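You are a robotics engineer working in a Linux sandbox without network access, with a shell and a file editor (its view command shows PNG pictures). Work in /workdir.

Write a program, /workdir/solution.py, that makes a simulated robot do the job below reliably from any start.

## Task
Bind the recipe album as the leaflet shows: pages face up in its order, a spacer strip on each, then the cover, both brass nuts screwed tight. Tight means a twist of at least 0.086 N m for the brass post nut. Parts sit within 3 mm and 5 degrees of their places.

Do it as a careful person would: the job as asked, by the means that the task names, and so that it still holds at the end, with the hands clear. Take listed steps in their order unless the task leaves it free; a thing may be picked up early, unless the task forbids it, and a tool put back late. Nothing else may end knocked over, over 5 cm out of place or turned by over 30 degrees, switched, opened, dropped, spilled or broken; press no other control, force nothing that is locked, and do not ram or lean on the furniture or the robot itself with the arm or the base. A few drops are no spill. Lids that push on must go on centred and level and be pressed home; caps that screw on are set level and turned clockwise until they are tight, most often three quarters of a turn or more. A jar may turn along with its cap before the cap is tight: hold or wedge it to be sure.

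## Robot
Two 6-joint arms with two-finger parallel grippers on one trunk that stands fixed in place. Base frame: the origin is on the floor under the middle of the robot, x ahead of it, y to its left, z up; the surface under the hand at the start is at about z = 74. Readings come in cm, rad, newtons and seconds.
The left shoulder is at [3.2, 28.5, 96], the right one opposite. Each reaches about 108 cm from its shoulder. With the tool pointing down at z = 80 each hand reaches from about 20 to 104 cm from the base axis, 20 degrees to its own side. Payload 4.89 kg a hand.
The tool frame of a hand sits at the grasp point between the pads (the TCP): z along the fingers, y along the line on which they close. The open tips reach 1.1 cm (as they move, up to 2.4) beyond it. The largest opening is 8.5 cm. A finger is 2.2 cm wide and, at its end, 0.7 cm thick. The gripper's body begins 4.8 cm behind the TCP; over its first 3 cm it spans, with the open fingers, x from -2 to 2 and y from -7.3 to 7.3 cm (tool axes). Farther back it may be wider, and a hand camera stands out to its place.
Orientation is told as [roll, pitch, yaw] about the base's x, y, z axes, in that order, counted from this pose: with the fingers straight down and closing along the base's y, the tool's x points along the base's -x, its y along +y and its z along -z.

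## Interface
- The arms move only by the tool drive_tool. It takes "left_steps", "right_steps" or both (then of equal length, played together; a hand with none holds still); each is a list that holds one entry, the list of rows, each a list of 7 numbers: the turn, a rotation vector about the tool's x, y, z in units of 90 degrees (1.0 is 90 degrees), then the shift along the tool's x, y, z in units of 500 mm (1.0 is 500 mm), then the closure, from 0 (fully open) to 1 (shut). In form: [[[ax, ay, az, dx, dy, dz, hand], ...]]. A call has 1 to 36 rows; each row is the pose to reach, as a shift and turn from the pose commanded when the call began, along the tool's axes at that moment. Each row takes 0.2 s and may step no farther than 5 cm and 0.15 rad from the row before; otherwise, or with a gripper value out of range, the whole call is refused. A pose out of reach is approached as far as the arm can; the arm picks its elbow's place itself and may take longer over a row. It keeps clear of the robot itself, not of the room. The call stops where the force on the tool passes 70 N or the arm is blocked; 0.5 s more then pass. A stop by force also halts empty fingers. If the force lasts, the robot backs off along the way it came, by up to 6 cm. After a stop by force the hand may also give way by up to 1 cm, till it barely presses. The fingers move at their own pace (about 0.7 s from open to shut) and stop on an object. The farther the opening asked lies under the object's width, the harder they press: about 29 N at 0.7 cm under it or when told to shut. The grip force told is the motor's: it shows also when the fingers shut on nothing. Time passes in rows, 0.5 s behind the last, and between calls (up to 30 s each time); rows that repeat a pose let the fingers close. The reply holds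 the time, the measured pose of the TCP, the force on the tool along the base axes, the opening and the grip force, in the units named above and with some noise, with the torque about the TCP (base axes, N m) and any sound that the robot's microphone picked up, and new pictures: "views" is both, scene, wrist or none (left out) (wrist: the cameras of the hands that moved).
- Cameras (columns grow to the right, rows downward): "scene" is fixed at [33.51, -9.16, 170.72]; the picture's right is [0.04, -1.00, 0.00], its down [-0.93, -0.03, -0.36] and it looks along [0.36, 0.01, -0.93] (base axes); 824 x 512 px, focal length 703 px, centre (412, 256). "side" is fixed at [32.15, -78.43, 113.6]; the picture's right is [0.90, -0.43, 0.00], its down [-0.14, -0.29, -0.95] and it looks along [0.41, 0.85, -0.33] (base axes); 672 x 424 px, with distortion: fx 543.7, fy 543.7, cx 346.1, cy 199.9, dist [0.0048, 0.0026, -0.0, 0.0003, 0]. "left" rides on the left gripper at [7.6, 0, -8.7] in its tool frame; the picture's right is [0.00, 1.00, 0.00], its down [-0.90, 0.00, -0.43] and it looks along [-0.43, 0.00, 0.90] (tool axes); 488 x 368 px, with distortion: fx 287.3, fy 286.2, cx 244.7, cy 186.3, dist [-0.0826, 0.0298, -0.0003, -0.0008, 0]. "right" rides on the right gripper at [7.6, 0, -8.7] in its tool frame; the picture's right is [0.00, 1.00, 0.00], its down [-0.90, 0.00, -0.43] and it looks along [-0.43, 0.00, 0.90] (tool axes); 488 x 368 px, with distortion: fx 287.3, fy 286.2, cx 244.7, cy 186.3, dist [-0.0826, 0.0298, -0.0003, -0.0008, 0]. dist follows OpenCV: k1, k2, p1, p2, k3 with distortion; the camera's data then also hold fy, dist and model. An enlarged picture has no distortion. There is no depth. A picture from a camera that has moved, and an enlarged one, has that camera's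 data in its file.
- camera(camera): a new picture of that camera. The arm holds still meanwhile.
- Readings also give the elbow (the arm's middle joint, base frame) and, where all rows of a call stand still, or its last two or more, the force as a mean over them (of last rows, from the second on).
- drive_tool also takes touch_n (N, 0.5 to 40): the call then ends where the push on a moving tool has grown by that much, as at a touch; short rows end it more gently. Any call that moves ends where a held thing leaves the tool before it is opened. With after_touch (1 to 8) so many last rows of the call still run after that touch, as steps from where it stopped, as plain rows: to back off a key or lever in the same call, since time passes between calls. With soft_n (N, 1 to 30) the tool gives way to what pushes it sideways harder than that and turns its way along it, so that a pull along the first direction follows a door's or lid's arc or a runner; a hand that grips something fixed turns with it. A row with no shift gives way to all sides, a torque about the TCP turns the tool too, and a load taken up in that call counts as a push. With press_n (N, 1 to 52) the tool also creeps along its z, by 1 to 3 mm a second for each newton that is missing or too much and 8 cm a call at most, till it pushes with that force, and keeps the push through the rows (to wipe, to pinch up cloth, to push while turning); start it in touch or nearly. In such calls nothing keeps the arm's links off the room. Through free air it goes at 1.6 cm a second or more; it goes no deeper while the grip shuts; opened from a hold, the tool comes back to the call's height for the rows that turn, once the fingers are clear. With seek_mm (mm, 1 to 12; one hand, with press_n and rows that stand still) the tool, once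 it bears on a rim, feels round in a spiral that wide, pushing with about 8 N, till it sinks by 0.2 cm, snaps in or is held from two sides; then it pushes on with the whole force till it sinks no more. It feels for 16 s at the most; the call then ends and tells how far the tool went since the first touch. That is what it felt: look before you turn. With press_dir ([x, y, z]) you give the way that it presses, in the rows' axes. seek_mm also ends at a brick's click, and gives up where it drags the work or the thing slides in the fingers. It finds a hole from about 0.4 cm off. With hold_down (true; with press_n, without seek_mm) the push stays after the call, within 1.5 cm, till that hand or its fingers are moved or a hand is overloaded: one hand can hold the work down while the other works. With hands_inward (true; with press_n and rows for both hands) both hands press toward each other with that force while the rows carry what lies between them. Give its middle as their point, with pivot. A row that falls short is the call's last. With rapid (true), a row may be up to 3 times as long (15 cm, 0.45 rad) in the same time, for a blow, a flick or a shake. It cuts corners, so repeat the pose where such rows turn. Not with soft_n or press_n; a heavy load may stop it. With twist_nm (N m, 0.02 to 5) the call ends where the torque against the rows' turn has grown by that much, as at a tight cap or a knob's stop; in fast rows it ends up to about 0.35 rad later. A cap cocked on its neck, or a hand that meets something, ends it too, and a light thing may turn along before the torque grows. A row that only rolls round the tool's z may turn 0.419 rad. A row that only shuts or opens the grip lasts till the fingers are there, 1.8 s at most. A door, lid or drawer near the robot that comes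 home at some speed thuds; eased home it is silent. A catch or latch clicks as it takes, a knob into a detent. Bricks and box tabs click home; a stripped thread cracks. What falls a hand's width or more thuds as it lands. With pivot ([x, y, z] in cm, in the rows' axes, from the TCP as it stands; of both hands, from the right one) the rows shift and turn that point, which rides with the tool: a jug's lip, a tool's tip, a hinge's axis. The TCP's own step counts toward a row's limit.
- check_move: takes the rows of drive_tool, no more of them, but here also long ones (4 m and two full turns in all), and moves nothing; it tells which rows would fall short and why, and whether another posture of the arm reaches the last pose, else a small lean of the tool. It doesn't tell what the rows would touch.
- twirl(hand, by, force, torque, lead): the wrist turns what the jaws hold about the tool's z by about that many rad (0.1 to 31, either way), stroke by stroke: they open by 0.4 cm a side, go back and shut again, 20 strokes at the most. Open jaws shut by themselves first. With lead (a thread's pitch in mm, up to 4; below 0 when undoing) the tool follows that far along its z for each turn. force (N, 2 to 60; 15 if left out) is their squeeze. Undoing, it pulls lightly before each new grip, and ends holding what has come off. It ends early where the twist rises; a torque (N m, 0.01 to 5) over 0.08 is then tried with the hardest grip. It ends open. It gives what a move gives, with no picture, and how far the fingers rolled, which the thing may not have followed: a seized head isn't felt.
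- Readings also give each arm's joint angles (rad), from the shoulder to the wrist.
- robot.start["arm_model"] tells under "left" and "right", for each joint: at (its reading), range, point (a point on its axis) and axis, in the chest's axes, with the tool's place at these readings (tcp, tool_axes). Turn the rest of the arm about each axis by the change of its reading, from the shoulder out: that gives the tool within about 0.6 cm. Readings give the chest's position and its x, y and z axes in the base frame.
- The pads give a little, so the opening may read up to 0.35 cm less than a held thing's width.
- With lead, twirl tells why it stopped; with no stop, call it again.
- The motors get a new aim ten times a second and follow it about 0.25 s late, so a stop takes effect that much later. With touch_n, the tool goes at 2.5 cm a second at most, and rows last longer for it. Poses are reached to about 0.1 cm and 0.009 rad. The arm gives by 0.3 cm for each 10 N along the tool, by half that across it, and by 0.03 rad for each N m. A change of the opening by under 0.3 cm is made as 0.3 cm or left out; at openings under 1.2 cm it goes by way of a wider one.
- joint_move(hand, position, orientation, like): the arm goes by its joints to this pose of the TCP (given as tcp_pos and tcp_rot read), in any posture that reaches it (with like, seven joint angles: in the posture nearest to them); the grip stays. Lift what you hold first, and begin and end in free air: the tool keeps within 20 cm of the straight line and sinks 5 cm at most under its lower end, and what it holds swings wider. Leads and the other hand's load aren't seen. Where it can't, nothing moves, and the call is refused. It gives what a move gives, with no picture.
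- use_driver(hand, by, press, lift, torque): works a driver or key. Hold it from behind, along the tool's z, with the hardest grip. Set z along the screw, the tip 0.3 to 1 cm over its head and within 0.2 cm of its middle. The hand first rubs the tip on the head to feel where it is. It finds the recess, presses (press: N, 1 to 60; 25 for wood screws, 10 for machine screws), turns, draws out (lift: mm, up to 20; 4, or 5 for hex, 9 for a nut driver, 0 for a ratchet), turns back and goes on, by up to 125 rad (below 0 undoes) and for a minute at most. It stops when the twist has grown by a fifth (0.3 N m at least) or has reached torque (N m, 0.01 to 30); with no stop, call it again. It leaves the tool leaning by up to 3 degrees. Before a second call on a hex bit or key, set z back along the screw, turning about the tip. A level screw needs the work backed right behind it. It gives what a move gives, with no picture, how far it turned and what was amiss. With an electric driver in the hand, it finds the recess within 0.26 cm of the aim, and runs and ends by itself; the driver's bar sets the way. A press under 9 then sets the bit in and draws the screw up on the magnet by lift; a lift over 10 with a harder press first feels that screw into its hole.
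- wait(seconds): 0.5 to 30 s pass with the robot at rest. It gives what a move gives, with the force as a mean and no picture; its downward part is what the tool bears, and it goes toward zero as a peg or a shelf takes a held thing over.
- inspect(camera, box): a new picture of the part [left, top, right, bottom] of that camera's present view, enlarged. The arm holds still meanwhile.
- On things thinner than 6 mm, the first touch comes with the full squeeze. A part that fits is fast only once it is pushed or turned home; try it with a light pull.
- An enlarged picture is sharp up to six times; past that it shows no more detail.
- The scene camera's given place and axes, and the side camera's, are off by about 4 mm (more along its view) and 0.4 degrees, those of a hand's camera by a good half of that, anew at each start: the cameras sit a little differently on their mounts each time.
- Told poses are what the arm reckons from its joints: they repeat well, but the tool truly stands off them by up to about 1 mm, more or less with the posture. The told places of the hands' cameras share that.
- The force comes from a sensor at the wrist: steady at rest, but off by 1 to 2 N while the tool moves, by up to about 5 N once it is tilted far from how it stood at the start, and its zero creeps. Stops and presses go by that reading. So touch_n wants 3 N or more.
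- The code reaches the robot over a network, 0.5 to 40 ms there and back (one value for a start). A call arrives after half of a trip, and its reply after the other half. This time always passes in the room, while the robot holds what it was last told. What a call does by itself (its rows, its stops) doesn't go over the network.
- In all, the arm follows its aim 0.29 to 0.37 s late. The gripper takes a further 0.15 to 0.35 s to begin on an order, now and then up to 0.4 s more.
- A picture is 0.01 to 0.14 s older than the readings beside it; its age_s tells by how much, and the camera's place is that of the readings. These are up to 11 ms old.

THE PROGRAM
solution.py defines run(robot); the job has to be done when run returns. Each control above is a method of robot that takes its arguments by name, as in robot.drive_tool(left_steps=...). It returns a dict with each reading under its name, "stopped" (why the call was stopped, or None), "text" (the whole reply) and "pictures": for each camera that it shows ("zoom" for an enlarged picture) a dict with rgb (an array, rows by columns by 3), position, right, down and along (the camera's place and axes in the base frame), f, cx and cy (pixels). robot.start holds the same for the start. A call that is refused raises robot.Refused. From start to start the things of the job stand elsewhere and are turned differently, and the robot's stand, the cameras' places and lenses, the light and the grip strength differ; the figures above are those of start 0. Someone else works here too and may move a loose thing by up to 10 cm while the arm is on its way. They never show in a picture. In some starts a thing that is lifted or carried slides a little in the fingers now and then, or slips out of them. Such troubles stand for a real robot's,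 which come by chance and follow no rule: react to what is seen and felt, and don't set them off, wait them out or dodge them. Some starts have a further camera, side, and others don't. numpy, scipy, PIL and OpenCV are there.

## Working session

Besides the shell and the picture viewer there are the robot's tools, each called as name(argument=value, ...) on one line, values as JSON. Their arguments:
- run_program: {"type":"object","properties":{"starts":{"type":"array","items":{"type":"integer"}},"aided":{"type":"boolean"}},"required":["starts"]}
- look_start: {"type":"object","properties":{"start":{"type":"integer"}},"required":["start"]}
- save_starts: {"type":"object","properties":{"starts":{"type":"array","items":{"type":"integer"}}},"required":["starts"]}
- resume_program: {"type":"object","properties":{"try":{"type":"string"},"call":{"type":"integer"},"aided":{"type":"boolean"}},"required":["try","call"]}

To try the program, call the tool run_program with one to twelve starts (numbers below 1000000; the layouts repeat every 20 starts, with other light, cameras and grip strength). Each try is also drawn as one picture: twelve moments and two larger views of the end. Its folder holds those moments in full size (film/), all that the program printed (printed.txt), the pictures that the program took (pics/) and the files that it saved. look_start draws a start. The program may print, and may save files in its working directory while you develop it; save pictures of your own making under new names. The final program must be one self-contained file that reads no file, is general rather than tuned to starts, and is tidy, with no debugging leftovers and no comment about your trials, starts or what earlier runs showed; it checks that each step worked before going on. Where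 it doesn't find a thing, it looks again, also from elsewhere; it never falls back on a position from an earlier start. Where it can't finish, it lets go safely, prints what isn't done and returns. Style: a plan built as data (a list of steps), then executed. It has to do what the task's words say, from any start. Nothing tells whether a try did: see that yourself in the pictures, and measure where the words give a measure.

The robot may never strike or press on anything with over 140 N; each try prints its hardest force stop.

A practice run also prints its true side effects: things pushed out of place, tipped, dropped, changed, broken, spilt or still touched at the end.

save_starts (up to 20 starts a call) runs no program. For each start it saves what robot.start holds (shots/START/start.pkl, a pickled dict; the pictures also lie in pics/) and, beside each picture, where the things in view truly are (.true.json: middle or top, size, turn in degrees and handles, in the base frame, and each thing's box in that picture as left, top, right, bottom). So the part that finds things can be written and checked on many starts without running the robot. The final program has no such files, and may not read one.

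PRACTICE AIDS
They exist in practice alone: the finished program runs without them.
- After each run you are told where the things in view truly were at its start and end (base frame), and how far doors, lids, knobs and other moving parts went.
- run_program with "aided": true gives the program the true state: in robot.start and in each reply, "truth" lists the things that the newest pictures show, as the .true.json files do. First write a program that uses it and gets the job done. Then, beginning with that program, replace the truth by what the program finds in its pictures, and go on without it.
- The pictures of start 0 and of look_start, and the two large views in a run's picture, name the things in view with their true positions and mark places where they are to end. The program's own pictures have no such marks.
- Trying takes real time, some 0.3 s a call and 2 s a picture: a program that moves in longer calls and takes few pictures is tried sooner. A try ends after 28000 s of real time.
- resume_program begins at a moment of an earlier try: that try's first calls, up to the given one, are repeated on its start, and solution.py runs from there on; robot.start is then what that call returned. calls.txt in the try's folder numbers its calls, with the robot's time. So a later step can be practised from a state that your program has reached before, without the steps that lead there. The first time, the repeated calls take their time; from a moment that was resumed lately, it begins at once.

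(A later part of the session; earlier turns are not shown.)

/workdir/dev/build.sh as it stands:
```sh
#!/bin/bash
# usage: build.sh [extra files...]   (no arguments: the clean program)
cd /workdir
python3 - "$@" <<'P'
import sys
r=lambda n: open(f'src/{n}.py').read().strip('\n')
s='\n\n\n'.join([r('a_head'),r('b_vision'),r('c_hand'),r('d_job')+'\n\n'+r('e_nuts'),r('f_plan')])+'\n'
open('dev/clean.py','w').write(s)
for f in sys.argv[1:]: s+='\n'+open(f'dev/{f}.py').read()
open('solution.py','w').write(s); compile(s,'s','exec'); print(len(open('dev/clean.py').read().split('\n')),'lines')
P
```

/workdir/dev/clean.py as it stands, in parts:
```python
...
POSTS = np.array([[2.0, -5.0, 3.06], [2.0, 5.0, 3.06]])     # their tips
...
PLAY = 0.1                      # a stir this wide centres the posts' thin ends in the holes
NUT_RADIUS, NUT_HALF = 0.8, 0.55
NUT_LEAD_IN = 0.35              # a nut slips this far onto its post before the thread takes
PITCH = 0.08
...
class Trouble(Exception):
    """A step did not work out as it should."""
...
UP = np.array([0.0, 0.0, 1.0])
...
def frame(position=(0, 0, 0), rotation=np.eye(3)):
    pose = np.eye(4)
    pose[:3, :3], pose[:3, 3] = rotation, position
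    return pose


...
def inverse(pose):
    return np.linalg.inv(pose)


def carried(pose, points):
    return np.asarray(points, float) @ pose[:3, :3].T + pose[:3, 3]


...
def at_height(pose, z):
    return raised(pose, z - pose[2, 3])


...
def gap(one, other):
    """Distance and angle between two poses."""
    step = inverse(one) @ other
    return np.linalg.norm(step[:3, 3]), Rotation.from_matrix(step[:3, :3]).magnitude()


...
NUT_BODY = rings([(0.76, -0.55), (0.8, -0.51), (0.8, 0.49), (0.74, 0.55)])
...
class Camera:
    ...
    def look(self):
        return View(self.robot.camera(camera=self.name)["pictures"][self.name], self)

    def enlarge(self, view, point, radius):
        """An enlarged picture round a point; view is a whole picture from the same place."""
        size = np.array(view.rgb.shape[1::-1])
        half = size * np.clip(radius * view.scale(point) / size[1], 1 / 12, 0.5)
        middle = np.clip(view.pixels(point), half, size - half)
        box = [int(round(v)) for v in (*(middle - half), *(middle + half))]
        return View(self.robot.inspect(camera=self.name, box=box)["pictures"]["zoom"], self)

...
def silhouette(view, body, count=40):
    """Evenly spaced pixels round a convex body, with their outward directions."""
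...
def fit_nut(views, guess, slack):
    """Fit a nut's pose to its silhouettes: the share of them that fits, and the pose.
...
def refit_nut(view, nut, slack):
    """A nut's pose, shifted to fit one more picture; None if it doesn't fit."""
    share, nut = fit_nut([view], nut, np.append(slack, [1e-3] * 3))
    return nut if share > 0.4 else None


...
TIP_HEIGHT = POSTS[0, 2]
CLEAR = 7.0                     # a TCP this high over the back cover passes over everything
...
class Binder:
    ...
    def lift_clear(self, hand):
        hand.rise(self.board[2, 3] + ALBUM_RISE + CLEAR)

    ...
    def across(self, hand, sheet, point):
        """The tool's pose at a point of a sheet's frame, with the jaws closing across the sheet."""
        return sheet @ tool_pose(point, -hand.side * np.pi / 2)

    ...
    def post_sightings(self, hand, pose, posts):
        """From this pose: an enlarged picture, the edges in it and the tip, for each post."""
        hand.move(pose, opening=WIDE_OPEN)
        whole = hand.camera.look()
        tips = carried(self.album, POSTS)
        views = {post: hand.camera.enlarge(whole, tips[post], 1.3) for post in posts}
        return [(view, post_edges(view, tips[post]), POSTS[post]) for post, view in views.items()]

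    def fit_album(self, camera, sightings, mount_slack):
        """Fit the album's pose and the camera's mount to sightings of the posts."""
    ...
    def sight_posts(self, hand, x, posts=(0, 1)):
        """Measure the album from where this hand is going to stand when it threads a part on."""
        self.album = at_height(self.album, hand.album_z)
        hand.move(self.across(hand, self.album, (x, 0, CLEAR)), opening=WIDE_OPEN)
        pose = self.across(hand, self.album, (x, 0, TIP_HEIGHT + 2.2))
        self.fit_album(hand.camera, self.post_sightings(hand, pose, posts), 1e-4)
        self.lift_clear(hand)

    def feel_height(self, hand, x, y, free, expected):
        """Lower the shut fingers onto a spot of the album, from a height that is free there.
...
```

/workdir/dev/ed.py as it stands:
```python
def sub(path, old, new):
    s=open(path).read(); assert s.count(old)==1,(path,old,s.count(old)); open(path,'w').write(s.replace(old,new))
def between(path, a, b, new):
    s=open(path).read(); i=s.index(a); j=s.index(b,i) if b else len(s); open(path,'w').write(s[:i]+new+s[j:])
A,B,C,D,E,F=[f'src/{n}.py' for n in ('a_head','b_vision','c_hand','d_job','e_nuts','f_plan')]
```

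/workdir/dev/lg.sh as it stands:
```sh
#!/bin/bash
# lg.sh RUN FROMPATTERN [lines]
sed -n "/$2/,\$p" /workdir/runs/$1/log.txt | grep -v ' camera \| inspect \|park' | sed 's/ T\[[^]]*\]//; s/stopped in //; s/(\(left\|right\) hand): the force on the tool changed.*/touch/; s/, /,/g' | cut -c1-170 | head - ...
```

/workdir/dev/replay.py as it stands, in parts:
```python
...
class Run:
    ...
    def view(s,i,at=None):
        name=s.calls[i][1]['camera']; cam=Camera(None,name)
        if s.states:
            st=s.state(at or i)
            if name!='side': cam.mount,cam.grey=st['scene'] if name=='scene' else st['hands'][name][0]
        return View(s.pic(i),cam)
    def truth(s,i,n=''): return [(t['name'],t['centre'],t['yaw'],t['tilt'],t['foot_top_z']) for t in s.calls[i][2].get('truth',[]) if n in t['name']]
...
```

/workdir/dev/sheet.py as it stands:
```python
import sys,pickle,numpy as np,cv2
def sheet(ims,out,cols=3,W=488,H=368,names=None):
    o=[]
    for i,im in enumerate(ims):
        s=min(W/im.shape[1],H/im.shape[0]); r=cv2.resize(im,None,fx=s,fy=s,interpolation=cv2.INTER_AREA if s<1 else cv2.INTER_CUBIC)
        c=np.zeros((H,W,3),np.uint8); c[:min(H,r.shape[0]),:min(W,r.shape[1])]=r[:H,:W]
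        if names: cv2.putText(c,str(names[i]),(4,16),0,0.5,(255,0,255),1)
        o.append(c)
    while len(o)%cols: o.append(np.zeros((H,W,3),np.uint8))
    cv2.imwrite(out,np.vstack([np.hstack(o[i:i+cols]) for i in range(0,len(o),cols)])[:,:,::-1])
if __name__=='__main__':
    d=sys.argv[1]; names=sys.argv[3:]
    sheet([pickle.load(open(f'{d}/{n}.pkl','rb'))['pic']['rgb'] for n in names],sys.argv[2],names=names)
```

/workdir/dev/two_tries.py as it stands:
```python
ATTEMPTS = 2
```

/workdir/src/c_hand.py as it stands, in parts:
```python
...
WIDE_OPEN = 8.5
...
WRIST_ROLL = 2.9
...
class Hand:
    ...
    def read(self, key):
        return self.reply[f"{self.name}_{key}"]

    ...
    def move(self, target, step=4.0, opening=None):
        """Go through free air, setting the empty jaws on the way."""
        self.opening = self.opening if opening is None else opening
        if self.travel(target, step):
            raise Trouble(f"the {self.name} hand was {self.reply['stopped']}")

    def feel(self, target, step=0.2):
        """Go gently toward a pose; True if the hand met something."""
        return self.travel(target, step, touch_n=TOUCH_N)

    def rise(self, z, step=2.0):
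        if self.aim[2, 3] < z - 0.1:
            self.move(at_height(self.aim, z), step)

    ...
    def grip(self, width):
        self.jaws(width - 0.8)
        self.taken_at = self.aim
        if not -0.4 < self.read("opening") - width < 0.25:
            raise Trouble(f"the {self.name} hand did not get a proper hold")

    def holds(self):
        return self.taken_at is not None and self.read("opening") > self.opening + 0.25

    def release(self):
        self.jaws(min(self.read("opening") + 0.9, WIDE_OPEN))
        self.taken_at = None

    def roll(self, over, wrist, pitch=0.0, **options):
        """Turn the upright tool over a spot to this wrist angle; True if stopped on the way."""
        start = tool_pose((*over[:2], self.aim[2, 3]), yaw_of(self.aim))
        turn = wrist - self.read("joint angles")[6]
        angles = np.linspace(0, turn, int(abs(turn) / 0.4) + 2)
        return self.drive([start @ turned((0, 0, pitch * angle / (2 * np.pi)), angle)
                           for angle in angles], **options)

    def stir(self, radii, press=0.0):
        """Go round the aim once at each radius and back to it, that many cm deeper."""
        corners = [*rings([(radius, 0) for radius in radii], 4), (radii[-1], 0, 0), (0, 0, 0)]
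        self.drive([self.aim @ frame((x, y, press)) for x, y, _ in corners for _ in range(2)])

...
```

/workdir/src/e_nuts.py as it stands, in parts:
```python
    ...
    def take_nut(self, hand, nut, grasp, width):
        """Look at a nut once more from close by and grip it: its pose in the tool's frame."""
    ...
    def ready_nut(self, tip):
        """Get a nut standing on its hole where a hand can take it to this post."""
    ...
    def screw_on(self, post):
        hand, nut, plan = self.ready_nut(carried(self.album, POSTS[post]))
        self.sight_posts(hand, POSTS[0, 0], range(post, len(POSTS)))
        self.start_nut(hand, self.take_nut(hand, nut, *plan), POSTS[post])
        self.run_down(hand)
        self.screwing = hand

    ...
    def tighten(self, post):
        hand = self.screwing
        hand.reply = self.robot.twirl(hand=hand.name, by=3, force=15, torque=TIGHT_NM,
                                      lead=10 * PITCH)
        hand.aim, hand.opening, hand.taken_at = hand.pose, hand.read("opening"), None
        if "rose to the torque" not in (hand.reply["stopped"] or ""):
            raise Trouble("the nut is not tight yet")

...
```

View /workdir/runs/015_start0/film.png

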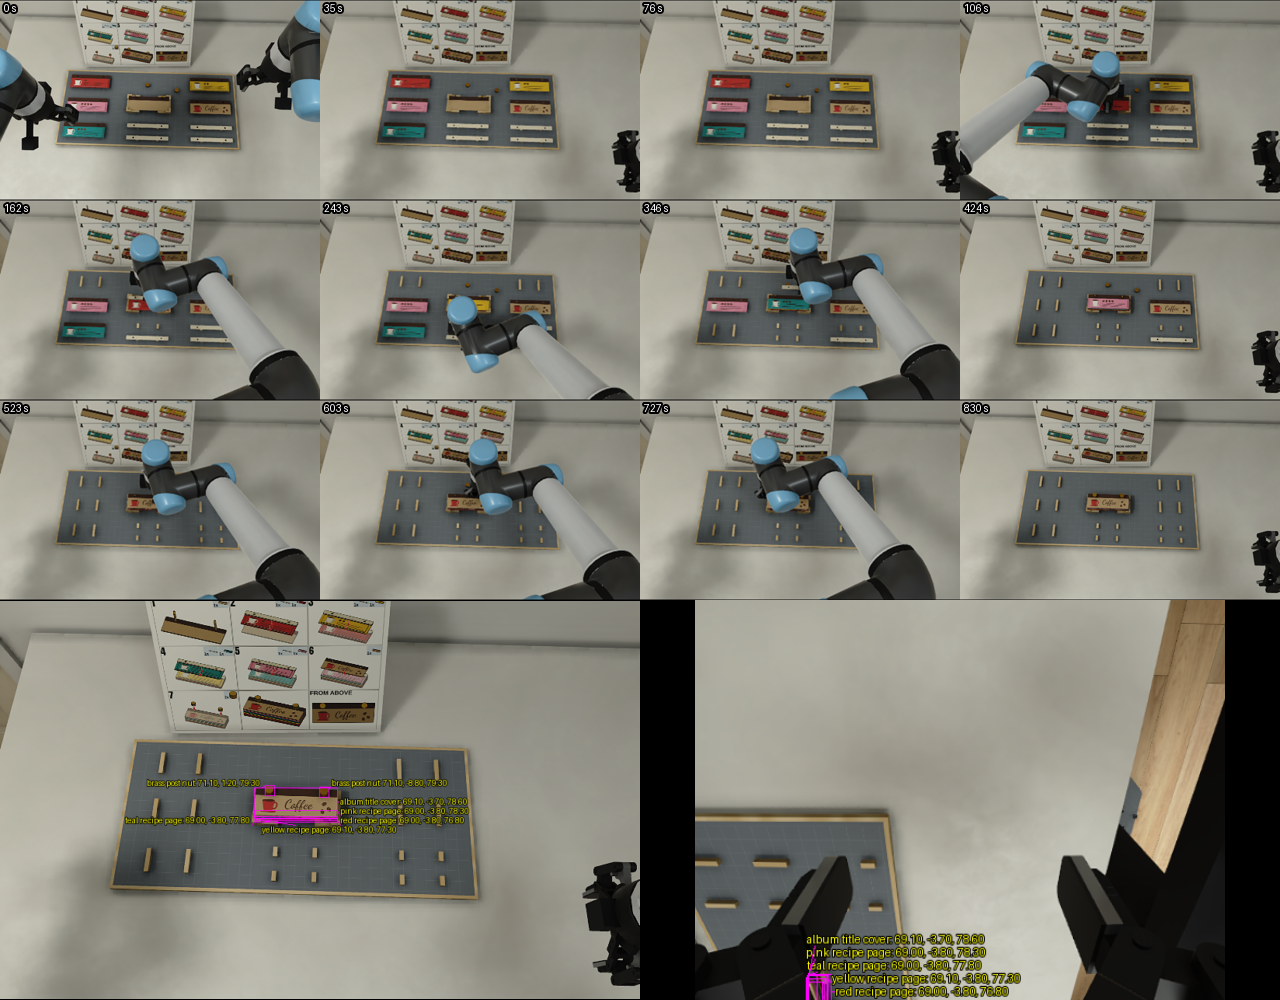

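```bash
cd /workdir && python3 - <<'P'
import sys; sys.path.insert(0,'dev')
from replay import *
r=Run('015_start7')
for i in (361,362,364): print(r.calls[i][2]['left_joint angles'], r.calls[i][2]['left_tcp_rot'])
print(r.calls[0][2]['arm_model']['left'] if 'arm_model' in r.calls[0][2] else '')
r=Run('015_start3')
for i in range(46,85):
    if r.calls[i][0] in('camera','inspect'): print(i,r.calls[i][1]['camera'],r.truth(i,'red'))
P
dev/lg.sh 015_start3 'lay the red' 45
```

```text
[0.478, 0.803, 0.0, 1.286, 2.087, 1.573, -1.1] [0.0, 0.003, -1.578]
[0.478, 0.803, 0.0, 1.286, 2.086, 1.574, -3.065] [-0.004, -0.003, 2.74]
[0.482, 0.805, 0.0, 1.285, 2.084, 1.574, -3.061] [-0.004, -0.003, 2.74]
{'at': [0.0295, 0.31468, 0.0, 1.51023, 1.82457, 1.57062, 0.02967], 'range': [[-2.96706, 2.96706], [-1.65806, 1.95477], [0.0, 0.0], [0.03491, 2.86234], [-1.15192, 4.76475], [-2.96706, 2.96706], [-3.05433, 3.05433]], 'point': [[6.0, 42.0, 0.0], [5.59, 28.21, 0.0], [5.59, 28.21, 0.0], [19.13, 40.91, 40.41], [57.05, 39.8, 30.56], [56.68, 27.1, 30.56], [66.67, 26.81, 20.55]], 'axis': [[0.0, 0.0, -1.0], [0.0294, 0.9996, 0.0], [0.0, 0.0, 0.0], [0.0294, 0.9996, 0.0], [-0.0294, -0.9996, 0.0], [0.9996, -0.0294, -0.0004], [0.0004, 0.0001, 1.0]], 'slides': [False, False, False, False, False, False, False], 'tcp': [66.67, 26.8, 6.35], 'tool_axes': [[-1.0, -0.0002, 0.0004], [-0.0002, 1.0, -0.0001], [-0.0004, -0.0001, -1.0]]}
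46 left [('red recipe page', [72.7, 24.0, 76.1], -90.0, 0, [75.9, 76.4])]
48 scene [('red recipe page', [72.7, 24.0, 76.1], -90.0, 0, [75.9, 76.4])]
51 left [('red recipe page', [72.7, 24.0, 76.1], -90.0, 0, [75.9, 76.4])]
52 left [('red recipe page', [72.7, 24.0, 76.1], -90.0, 0, [75.9, 76.4])]
53 left [('red recipe page', [72.7, 24.0, 76.1], -90.0, 0, [75.9, 76.4])]
56 left [('red recipe page', [72.7, 24.0, 76.1], -90.0, 0, [75.9, 76.4])]
65 scene [('red recipe page', [72.1, 14.2, 76.3], -90.0, 2, [75.9, 76.8])]
68 left [('red recipe page', [72.1, 14.2, 76.3], -90.0, 2, [75.9, 76.8])]
69 left [('red recipe page', [72.1, 14.2, 76.3], -90.0, 2, [75.9, 76.8])]
70 left [('red recipe page', [72.1, 14.2, 76.3], -90.0, 2, [75.9, 76.8])]
73 left [('red recipe page', [72.1, 14.2, 76.3], -90.0, 2, [75.9, 76.8])]
79 left [('red recipe page', [70.6, 6.1, 80.7], -90.0, 1, [80.4, 81.1])]
== lay the red page after call 46 clock 64.2 real 64
    > overview [63.05  0.93 75.06] r[0. 0. 0.]
  #49 77.8 l sight_posts.move p[63.98,0.89,83.55] r[0.002,-0.003,-1.534] F[-0.7,0.6,0.6] op 8.51 
  #50 78.8 l post_sightings.move p[64.06,0.9,81.76] r[0.0,-0.002,-1.534] F[0.0,-0.2,-0.2] op 8.51 
    > fit_album [63.98  0.99 76.46] r[0.  0.  0.1] mount [ 0.17 -0.14  0.  ] r[-0.  -0.2 -0.1]
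  #54 80.0 l rise.move p[64.07,0.92,83.58] r[0.0,-0.002,-1.534] F[0.1,0.2,0.0] op 8.51 
  #55 82.2 l take_sheet.move p[72.64,24.04,83.66] r[0.0,-0.002,-1.569] F[0.1,-0.4,-0.6] op 8.51 
    > fit_sheet red page zs0.02 [72.65 24.03 76.02] r[0.  0.  0.2] guess [72.65 24.03 76.02] r[0. 0. 0.]
    > fit_sheet red page zs0.02 None guess [72.65 24.03 75.22] r[0. 0. 0.]
    > fit_sheet red page zs1.0 [72.65 24.04 76.05] r[0.2 0.  0.2] guess [72.65 24.03 76.02] r[0. 0. 0.]
  #57 83.6 l take_sheet.move p[72.69,24.01,79.03] r[-0.002,-0.002,-1.569] F[-0.1,0.0,0.6] op 6.44 
  #58 85.2 l take_sheet.feel p[72.67,24.01,77.55] r[0.0,-0.002,-1.569] F[-0.1,-0.1,0.3] op 6.44 
  #59 86.7 l grip.jaws p[72.67,24.01,77.55] r[0.0,-0.002,-1.569] F[-0.1,0.0,0.5] op 5.4 
  #60 88.3 l rise.move p[72.64,24.01,82.19] r[-0.002,-0.002,-1.569] F[0.0,0.4,0.1] op 5.4 
  #61 89.8 l thread.move p[70.92,7.8,82.15] r[-0.002,0.002,-1.569] F[-0.3,-0.2,0.2] op 4.48 STOP row 5 (left hand): the held thing left the tool; the commanded pose is no
!! TROUBLE the left hand was row 5 (left hand): the held thing left the tool; the commanded pose is now the measured one
  #62 91.1 l release.jaws p[70.9,7.77,82.15] r[-0.002,0.0,-1.569] F[-0.5,0.1,0.1] op 5.4 
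== lay the red page after call 62 clock 91.1 real 87
  #63 92.1 l rise.move p[70.9,7.77,83.51] r[-0.002,0.0,-1.569] F[0.4,0.3,-0.4] op 5.4 
    > overview [63.05  0.93 75.06] r[0. 0. 0.]
  #66 100.2 l sight_posts.move p[64.0,1.0,83.33] r[-0.002,0.003,-1.536] F[-0.4,0.4,0.7] op 8.47 
  #67 101.2 l post_sightings.move p[64.03,1.04,81.74] r[0.0,0.003,-1.536] F[0.0,-0.2,-0.1] op 8.47 
    > fit_album [63.97  1.02 76.46] r[0.  0.  0.2] mount [ 0.17 -0.14  0.  ] r[-0.  -0.2 -0.1]
  #71 102.4 l rise.move p[64.04,1.05,83.54] r[0.0,0.003,-1.536] F[0.2,-0.3,0.1] op 8.47 
  #72 104.0 l take_sheet.move p[72.35,14.15,83.69] r[-0.002,0.007,-1.569] F[0.2,-0.6,0.3] op 8.47 
    > fit_sheet red page zs0.02 None guess [72.35 14.13 76.02] r[0. 0. 0.]
    > fit_sheet red page zs0.02 None guess [72.35 14.13 75.22] r[0. 0. 0.]
    > fit_sheet red page zs1.0 [72.07 14.19 76.21] r[-1.3  0.3  0.4] guess [72.35 14.13 76.02] r[0. 0. 0.]
  #74 105.3 l take_sheet.move p[72.04,14.29,79.28] r[-0.005,-0.016,-1.56] F[-0.3,0.2,0.5] op 6.4 
  #75 107.0 l take_sheet.feel p[72.05,14.29,77.77] r[-0.005,-0.016,-1.56] F[-0.3,-0.4,0.4] op 6.4 
  #76 108.5 l grip.jaws p[72.05,14.29,77.79] r[-0.005,-0.024,-1.56] F[0.0,-0.3,0.0] op 5.4 
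  #77 109.9 l rise.move p[72.07,14.3,82.18] r[-0.005,-0.024,-1.56] F[0.0,0.1,-0.5] op 5.4 
  #78 111.4 l thread.move p[70.62,6.09,82.2] r[-0.004,0.007,-1.561] F[0.3,-0.1,0.5] op 5.4 
    > fit_sheet red page zs0.1 [70.61  6.09 80.62] r[0.8 0.5 0.7] guess [70.64  6.03 80.64] r[0.  0.3 0.4]
  #80 113.3 l thread.move p[63.99,1.04,82.21] r[0.002,-0.002,-1.566] F[0.0,0.1,-0.1] op 5.4 
  #81 116.3 l lower_to.feel p[64.01,1.01,80.69] r[0.002,-0.002,-1.566] F[-0.3,0.0,-0.5] op 5.4 
  #82 119.4 l thread.stir p[64.0,1.03,80.68] r[0.002,-0.002,-1.566] F[-0.1,-0.6,-0.3] op 5.4 
  #83 123.2 l lower_to.feel p[63.95,1.05,78.5] r[0.002,-0.002,-1.566] F[-0.1,-0.3,-0.1] op 5.4 
  #84 124.5 l release.jaws p[63.95,1.05,78.5] r[0.002,-0.002,-1.566] F[0.0,0.0,0.2] op 6.29 
  #85 126.0 l rise.move p[63.95,1.03,83.49] r[0.002,-0.002,-1.566] F[0.5,0.1,-0.2] op 6.29 
  #86 127.2 l check_layer.jaws p[63.95,1.02,83.49] r[0.002,-0.002,-1.566] F[0.2,-0.1,-0.1] op 8.47 
    > fit_sheet red page zs0.5 [63.95  1.02 76.67] r[0.4 0.6 0.5] guess [63.97  1.02 76.66] r[0.  0.  0.2]
  #88 129.1 l check_layer.jaws p[63.95,1.03,83.49] r[0.002,-0.002,-1.566] F[0.0,0.0,0.1] op 0.0 
  #89 130.4 l feel_height.move p[65.99,-2.2,81.87] r[0.0,0.0,-1.566] F[-0.4,0.0,0.3] op 0.0 
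  #90 134.2 l feel_height.feel p[65.99,-2.2,79.06] r[0.0,0.0,-1.566] F[-0.3,-0.4,1.5] op 0.0 STOP row 17 touch
```

```bash
cd /workdir && python3 - <<'P'
exec(open('dev/ed.py').read())
sub(C,'turn = wrist - self.read("joint angles")[6]','turn = wrist + self.side * self.read("joint angles")[6]')
P
cat > dev/st.py <<'P'
import sys,glob,re
# compact per-step statistics of runs
for d in sorted(glob.glob(f'/workdir/runs/{sys.argv[1]}*'),key=lambda d:int(d.split('start')[-1])):
    try: L=open(d+'/log.txt').read().split('\n')
    except Exception: continue
    out=[]; cur=None
    for l in L:
        if l.startswith('=='):
            w=l.split(' after')[0].split(); cur=dict(n=('S' if 'strip' in l else w[3][:3] if 'lay' in l else w[1][:3]),st=0,rub=0,tr='',h=''); out.append(cur)
        elif cur is None: continue
        elif 'thread.stir' in l or 'start_nut.stir' in l: cur['st']+=1
        elif 'check_layer.stir' in l or 'rub_down.stir' in l: cur['rub']+=1
        elif 'TROUBLE' in l: cur['tr']='!'+re.sub(r'stopped in row \d+ \(\w+ hand\): |; the commanded.*','',l[11:])
        if cur and 'grip.jaws' in l: cur['h']=l.split()[2]
    print(d.split('/')[-1],' '.join(f"{c['n']}{c['h'].upper()}{c['st'] or ''}{'r'+str(c['rub']) if c['rub'] else ''}{'['+c['tr']+']' if c['tr'] else ''}" for c in out if c['tr'] or c['h']))
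P
python3 dev/st.py 015; for s in 0 3 7; do grep -A1 'start_nut\.\|inspect .* start_nut' runs/015_start$s/log.txt | grep 'start_nut\.\|refit' | sed 's/ T\[[^]]*\]//; s/STOP.*/STOP/; s/, /,/g' | cut -c1-120; echo; done; grep -h 'feel_height y' runs/015_start0/log.txt | awk '{printf "%s/%s ", $6,$8}'
```

```text
015_start0 redL1 SR1 yelR1 SR1 teaL1 SR1 pinL1 SR1 covR3r1 scrR1 scrR1
015_start3 redL[!the left hand was the held thing left the tool] redL1 SL1 yelR1 SL1 teaL1 SR1 pinL1 SR1 covR1 scrR3 scrL1 tig[!the nut is not tight yet] tig[!the nut is not tight yet]
015_start7 redL1 SL1 yelR3 SL2 teaL1 SR1 pinL1 SR1 covR1 scrL tig[!the nut is not tight yet] tig[!the nut is not tight yet]
  #362 569.6 r start_nut.move p[71.06,-8.68,85.2] r[-0.003,0.004,1.578] F[0.4,0.3,-0.2] op 1.61 
    > refit_nut [71.06 -8.58 83.18] guess [71.07 -8.75 83.18] share 0.68
  #365 571.2 r start_nut.move p[71.09,-8.68,82.71] r[-0.003,0.004,1.578] F[0.2,0.0,0.1] op 1.61 
  #366 573.6 r start_nut.feel p[71.1,-8.69,82.16] r[-0.003,0.004,1.578] F[0.2,0.5,0.9] op 1.61 STOP
  #367 576.7 r start_nut.stir p[71.12,-8.77,82.02] r[-0.003,0.005,1.576] F[-0.1,-2.8,0.2] op 1.61 
  #368 578.3 r start_nut.feel p[71.12,-8.79,81.8] r[-0.003,0.005,1.576] F[-0.8,-2.9,0.9] op 1.61 STOP
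  #421 714.1 r start_nut.move p[70.96,1.39,85.22] r[0.003,0.002,1.579] F[0.0,0.0,-0.3] op 1.61 
    > refit_nut [70.93  1.54 83.16] guess [70.95  1.42 83.16] share 0.71
  #424 715.6 r start_nut.move p[70.96,1.39,82.71] r[0.003,0.002,1.579] F[-0.1,0.3,0.0] op 1.61 
  #425 718.0 r start_nut.feel p[70.97,1.38,82.17] r[0.003,0.002,1.579] F[0.5,0.1,1.5] op 1.61 STOP
  #426 721.1 r start_nut.stir p[70.95,1.3,82.07] r[0.003,0.004,1.579] F[0.2,-1.2,-0.3] op 1.61 
  #427 722.7 r start_nut.feel p[70.96,1.27,81.85] r[0.002,0.002,1.579] F[0.2,-0.5,0.4] op 1.61 STOP

  #365 550.7 r start_nut.move p[66.04,-3.97,85.24] r[-0.002,0.003,1.576] F[0.4,-0.1,-1.0] op 1.6 
    > refit_nut [66.08 -4.09 83.15] guess [66.   -3.97 83.15] share 0.71
  #368 552.2 r start_nut.move p[66.03,-4.04,82.74] r[-0.002,0.003,1.574] F[0.4,0.8,-0.3] op 1.6 
  #369 554.6 r start_nut.feel p[66.04,-4.04,82.17] r[-0.002,0.003,1.574] F[0.1,0.5,0.2] op 1.6 STOP
  #370 557.6 r start_nut.stir p[66.01,-4.02,82.17] r[-0.002,0.003,1.574] F[0.4,0.2,2.8] op 1.6 
  #371 558.9 r start_nut.feel p[66.01,-4.02,82.17] r[-0.002,0.003,1.574] F[0.4,0.2,1.5] op 1.6 STOP
  #372 562.0 r start_nut.stir p[66.05,-4.04,82.17] r[-0.002,0.003,1.574] F[0.3,0.5,2.6] op 1.6 
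  #373 563.2 r start_nut.feel p[66.05,-4.05,82.17] r[-0.002,0.003,1.574] F[0.2,0.8,1.1] op 1.6 STOP
  #374 566.3 r start_nut.stir p[66.09,-4.03,82.05] r[-0.002,0.005,1.574] F[-0.1,-0.4,-0.9] op 1.56 
  #375 568.0 r start_nut.feel p[66.06,-4.02,81.82] r[-0.003,0.003,1.574] F[1.1,0.2,0.3] op 1.56 STOP
  #428 689.5 l start_nut.move p[65.95,5.94,85.09] r[0.005,0.0,-1.532] F[0.4,0.0,-0.9] op 1.6 
    > refit_nut [65.98  5.97 83.03] guess [65.89  5.99 83.03] share 0.68
  #431 691.0 l start_nut.move p[65.96,5.96,82.64] r[0.005,0.0,-1.531] F[0.2,-0.5,-0.2] op 1.6 
  #432 693.4 l start_nut.feel p[65.95,5.96,82.05] r[0.005,0.0,-1.531] F[-0.1,0.2,0.0] op 1.6 STOP
  #433 696.5 l start_nut.stir p[65.95,6.0,81.92] r[0.005,0.0,-1.531] F[0.1,-0.5,-0.5] op 1.6 
  #434 698.1 l start_nut.feel p[65.99,5.99,81.78] r[0.004,0.0,-1.532] F[0.3,-0.3,0.0] op 1.6 STOP

  #357 551.5 l start_nut.move p[66.05,-4.16,85.19] r[-0.002,0.003,-1.58] F[0.1,0.1,0.4] op 1.59 
    > refit_nut [66.06 -4.1  83.07] guess [66.03 -4.12 83.08] share 0.61
  #360 553.1 l start_nut.move p[66.02,-4.14,82.69] r[-0.002,0.003,-1.578] F[0.4,-0.5,1.2] op 1.59 
  #361 556.0 l start_nut.feel p[66.07,-4.16,81.87] r[0.0,0.003,-1.578] F[-0.2,0.2,2.1] op 1.59 STOP

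-0.06/0.00 0.05/0.00 0.17/0.20 0.15/0.20 0.46/0.50 0.47/0.50 0.65/0.70 0.64/0.70 0.94/1.00 0.95/1.00 1.13/1.20 1.14/1.20 1.42/1.50 1.43/1.50 1.62/1.70 1.63/1.70 1.91/2.00 1.91/2.00 2.37/2.24 2.16/2.24 2.17/2.24 2.15/2.24 3.28/3.34 3.29/3.34 
```

```bash
cd /workdir && cat dev/sheet.py && cat > dev/t6.py <<'P'
import sys,re; sys.path.insert(0,'dev')
from replay import *
ims=[]
for name in sys.argv[1:]:
    r=Run(name); L=open(r.dir+'/log.txt').read().split('\n')
    for k,l in enumerate(L):
        if 'refit_nut' in l and 'start_nut' in L[k-1]:
            i=int(L[k-1].split()[0][1:]); v=r.view(i)
            g=np.array(re.findall(r'guess \[([^]]*)\]',l)[0].split(),float)
            sh,n=fit_nut([v],frame(g),np.array([.3,.3,.01,1e-3,1e-3,1e-3]))
            im=np.clip(v.rgb*1.3,0,255).astype(np.uint8).copy()
            for p,c in ((frame(g),(255,0,255)),(n,(0,255,0))):
                for q in silhouette(v,carried(p,NUT_BODY))[0]: cv2.circle(im,tuple(q.round().astype(int).tolist()),2,c,-1)
            ims.append(im); print(name,i,g,n[:3,3],[t[1] for t in r.truth(i,'nut')],[t[1] for t in r.truth(i-1,'back')])
cv2.imwrite('dev/a1.png',np.vstack([np.hstack((ims+[ims[0]*0]*3)[j:j+3]) for j in range(0,len(ims),3)])[:,:,::-1])
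P
dev/build.sh rec two_tries; python3 dev/t6.py 015_start0 015_start3 015_start7
```

```text
import sys,pickle,numpy as np,cv2
def sheet(ims,out,cols=3,W=488,H=368,names=None):
    o=[]
    for i,im in enumerate(ims):
        s=min(W/im.shape[1],H/im.shape[0]); r=cv2.resize(im,None,fx=s,fy=s,interpolation=cv2.INTER_AREA if s<1 else cv2.INTER_CUBIC)
        c=np.zeros((H,W,3),np.uint8); c[:min(H,r.shape[0]),:min(W,r.shape[1])]=r[:H,:W]
        if names: cv2.putText(c,str(names[i]),(4,16),0,0.5,(255,0,255),1)
        o.append(c)
    while len(o)%cols: o.append(np.zeros((H,W,3),np.uint8))
    cv2.imwrite(out,np.vstack([np.hstack(o[i:i+cols]) for i in range(0,len(o),cols)])[:,:,::-1])
if __name__=='__main__':
    d=sys.argv[1]; names=sys.argv[3:]
    sheet([pickle.load(open(f'{d}/{n}.pkl','rb'))['pic']['rgb'] for n in names],sys.argv[2],names=names)
1201 lines
015_start0 364 [71.07 -8.75 83.18] [71.05 -8.58 83.18] [[71.1, -8.7, 83.2], [76.9, -3.2, 75.6]] [[69.0, -3.9, 77.9]]
015_start0 423 [70.95  1.42 83.16] [70.93  1.55 83.15] [[71.0, -8.8, 79.3], [70.9, 1.4, 83.2]] [[69.0, -3.8, 77.9]]
015_start3 367 [66.   -3.97 83.15] [66.08 -4.09 83.15] [[70.0, 10.0, 75.6], [66.1, -4.0, 83.2]] [[63.9, 1.1, 77.9]]
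015_start3 430 [65.89  5.99 83.03] [65.98  5.96 83.03] [[66.0, 6.0, 83.1], [66.1, -4.0, 79.3]] [[64.0, 1.0, 77.9]]
015_start7 359 [66.03 -4.12 83.08] [66.09 -4.09 83.07] [[66.0, -4.1, 83.1], [75.5, 3.3, 75.6]] [[64.0, 0.9, 77.9]]
```

View /workdir/dev/a1.png

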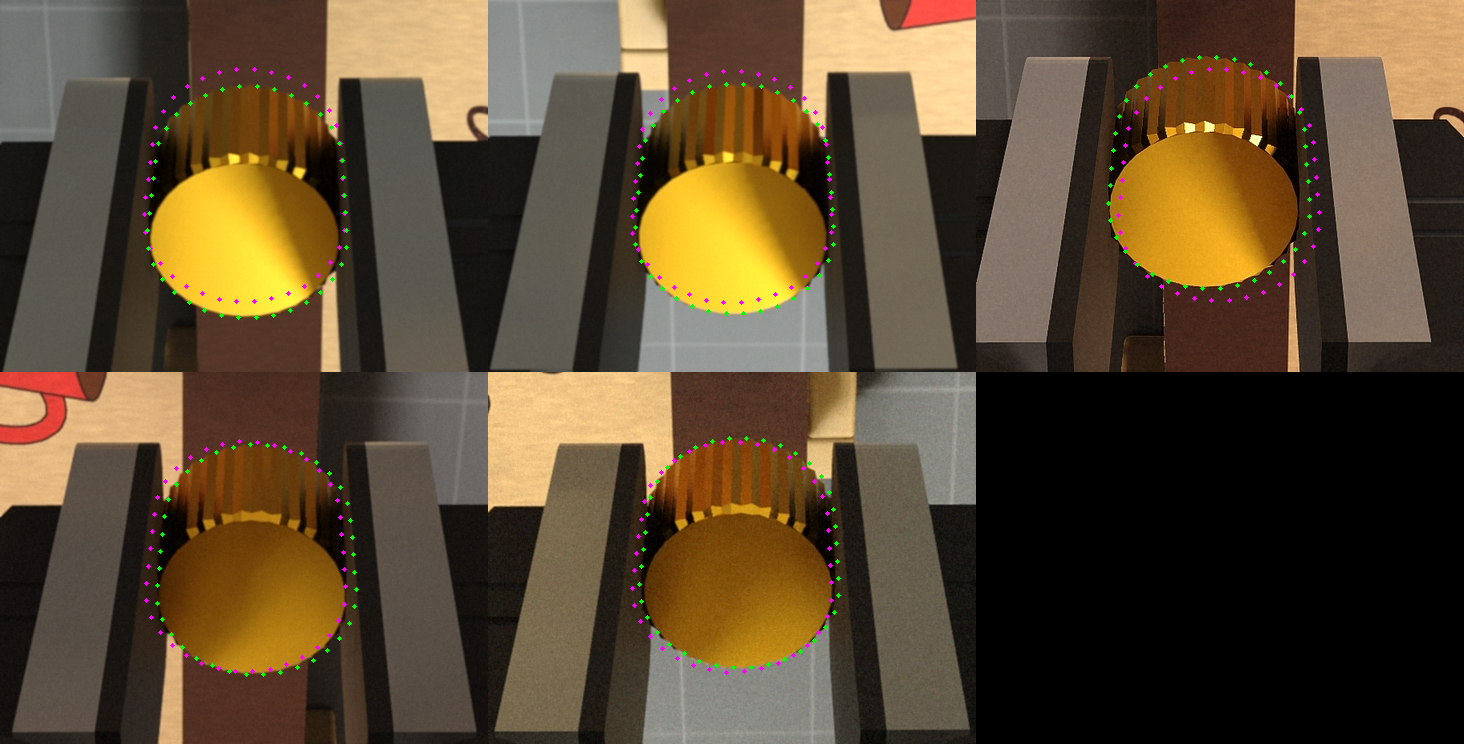

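```bash
cd /workdir && python3 -c "
import cv2,numpy as np
a=cv2.imread('runs/013_start19/film.png')[600:,:640]; b=cv2.imread('runs/015_start0/film.png')[600:,:640]
cv2.imwrite('dev/a1.png',np.hstack([a,cv2.resize(b[160:260,230:390],None,fx=4,fy=4,interpolation=cv2.INTER_CUBIC)]))"; ls runs/015_start0/film
```

```text
00_0s.png
01_35s.png
02_76s.png
03_106s.png
04_162s.png
05_243s.png
06_346s.png
07_424s.png
08_523s.png
09_603s.png
10_727s.png
11_830s.png
```

View /workdir/dev/a1.png

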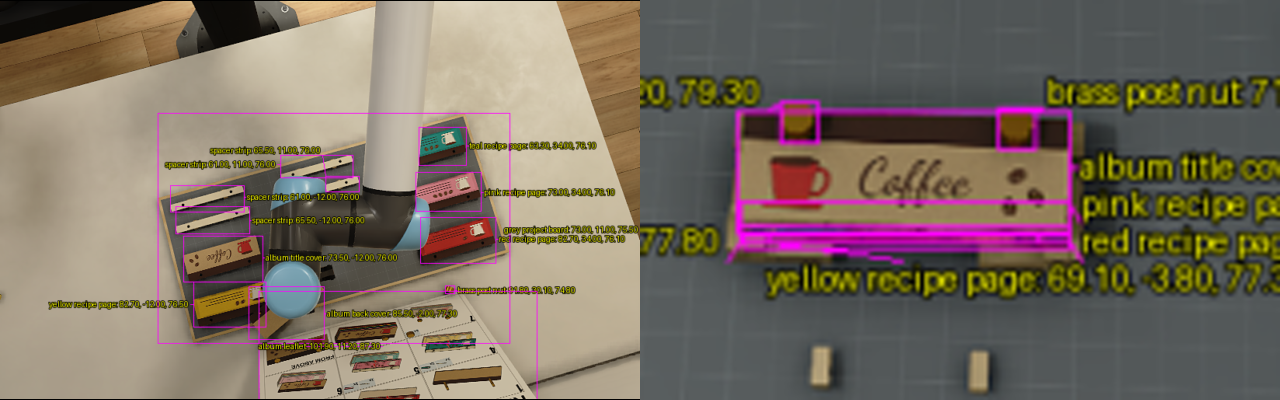

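```bash
cd /workdir && python3 - <<'P'
exec(open('dev/ed.py').read())
between(D,'    def sight_posts(self','    def feel_height(self','''    def sight_posts(self, hand, x, posts=(0, 1)):
        """Measure the album from where this hand is going to stand when it threads a part on."""
        self.album = at_height(self.album, hand.album_z)
        y = POSTS[list(posts), 1].mean()
        hand.move(self.across(hand, self.album, (x, y, CLEAR)), opening=WIDE_OPEN)
        pose = self.across(hand, self.album, (x, y, TIP_HEIGHT + 2.2))
        self.fit_album(hand.camera, self.post_sightings(hand, pose, posts), 1e-4)
        self.lift_clear(hand)

''')
between(E,'    def screw_on(self','    def tighten(self','''    def screw_on(self, post):
        hand, nut, plan = self.ready_nut(carried(self.album, POSTS[post]))
        self.sight_posts(hand, POSTS[post, 0], [post])
        self.start_nut(hand, self.take_nut(hand, nut, *plan), POSTS[post])
        self.run_down(hand, carried(self.album, POSTS[post]))
        self.screwing = hand

    def start_nut(self, hand, held, tip):
        """Slip the held nut onto the tip of a post."""
        def over_tip(height):
            middle = tip + UP * (height + NUT_HALF)
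            return self.across(hand, self.album, middle) @ frame(-held[:3, 3])

        hand.rise(over_tip(0.8)[2, 3], step=1.5)
        hand.move(over_tip(3))
        expected = hand.pose @ held
        view = hand.camera.enlarge(hand.camera.look(), expected[:3, 3], 1.5)
        seen = refit_nut(view, expected, (0.3, 0.3, 0.01))
        if seen is None or gap(seen, expected)[0] > 0.3 or not hand.holds():
            raise Trouble("the nut has slipped")
        held = inverse(hand.pose) @ seen
        hand.move(over_tip(0.5), step=1)
        for radius in (PLAY, 2 * PLAY, 2 * PLAY, 3 * PLAY, None):
            hand.feel(over_tip(-0.8), step=0.1)
            if hand.pose[2, 3] < over_tip(0.1 - NUT_LEAD_IN)[2, 3]:
                break
            if radius is None:
                raise Trouble("the nut did not go onto the post")
            hand.stir([radius], press=0.1)
        hand.taken_at = hand.aim

    def run_down(self, hand, post):
        """Spin the nut down its post, stroke by stroke, till it bears on the cover."""
        for _ in range(12):
            if hand.roll(hand.aim[:3, 3], WRIST_ROLL, PITCH, twist_nm=0.07):
                return
            hand.release()
            hand.roll(post, -WRIST_ROLL)
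            hand.grip(2 * NUT_RADIUS)
        raise Trouble("the nut turns without getting tight")

''')
P
echo 'ATTEMPTS = 3' > dev/two_tries.py; dev/build.sh rec two_tries
```

```text
1203 lines
```

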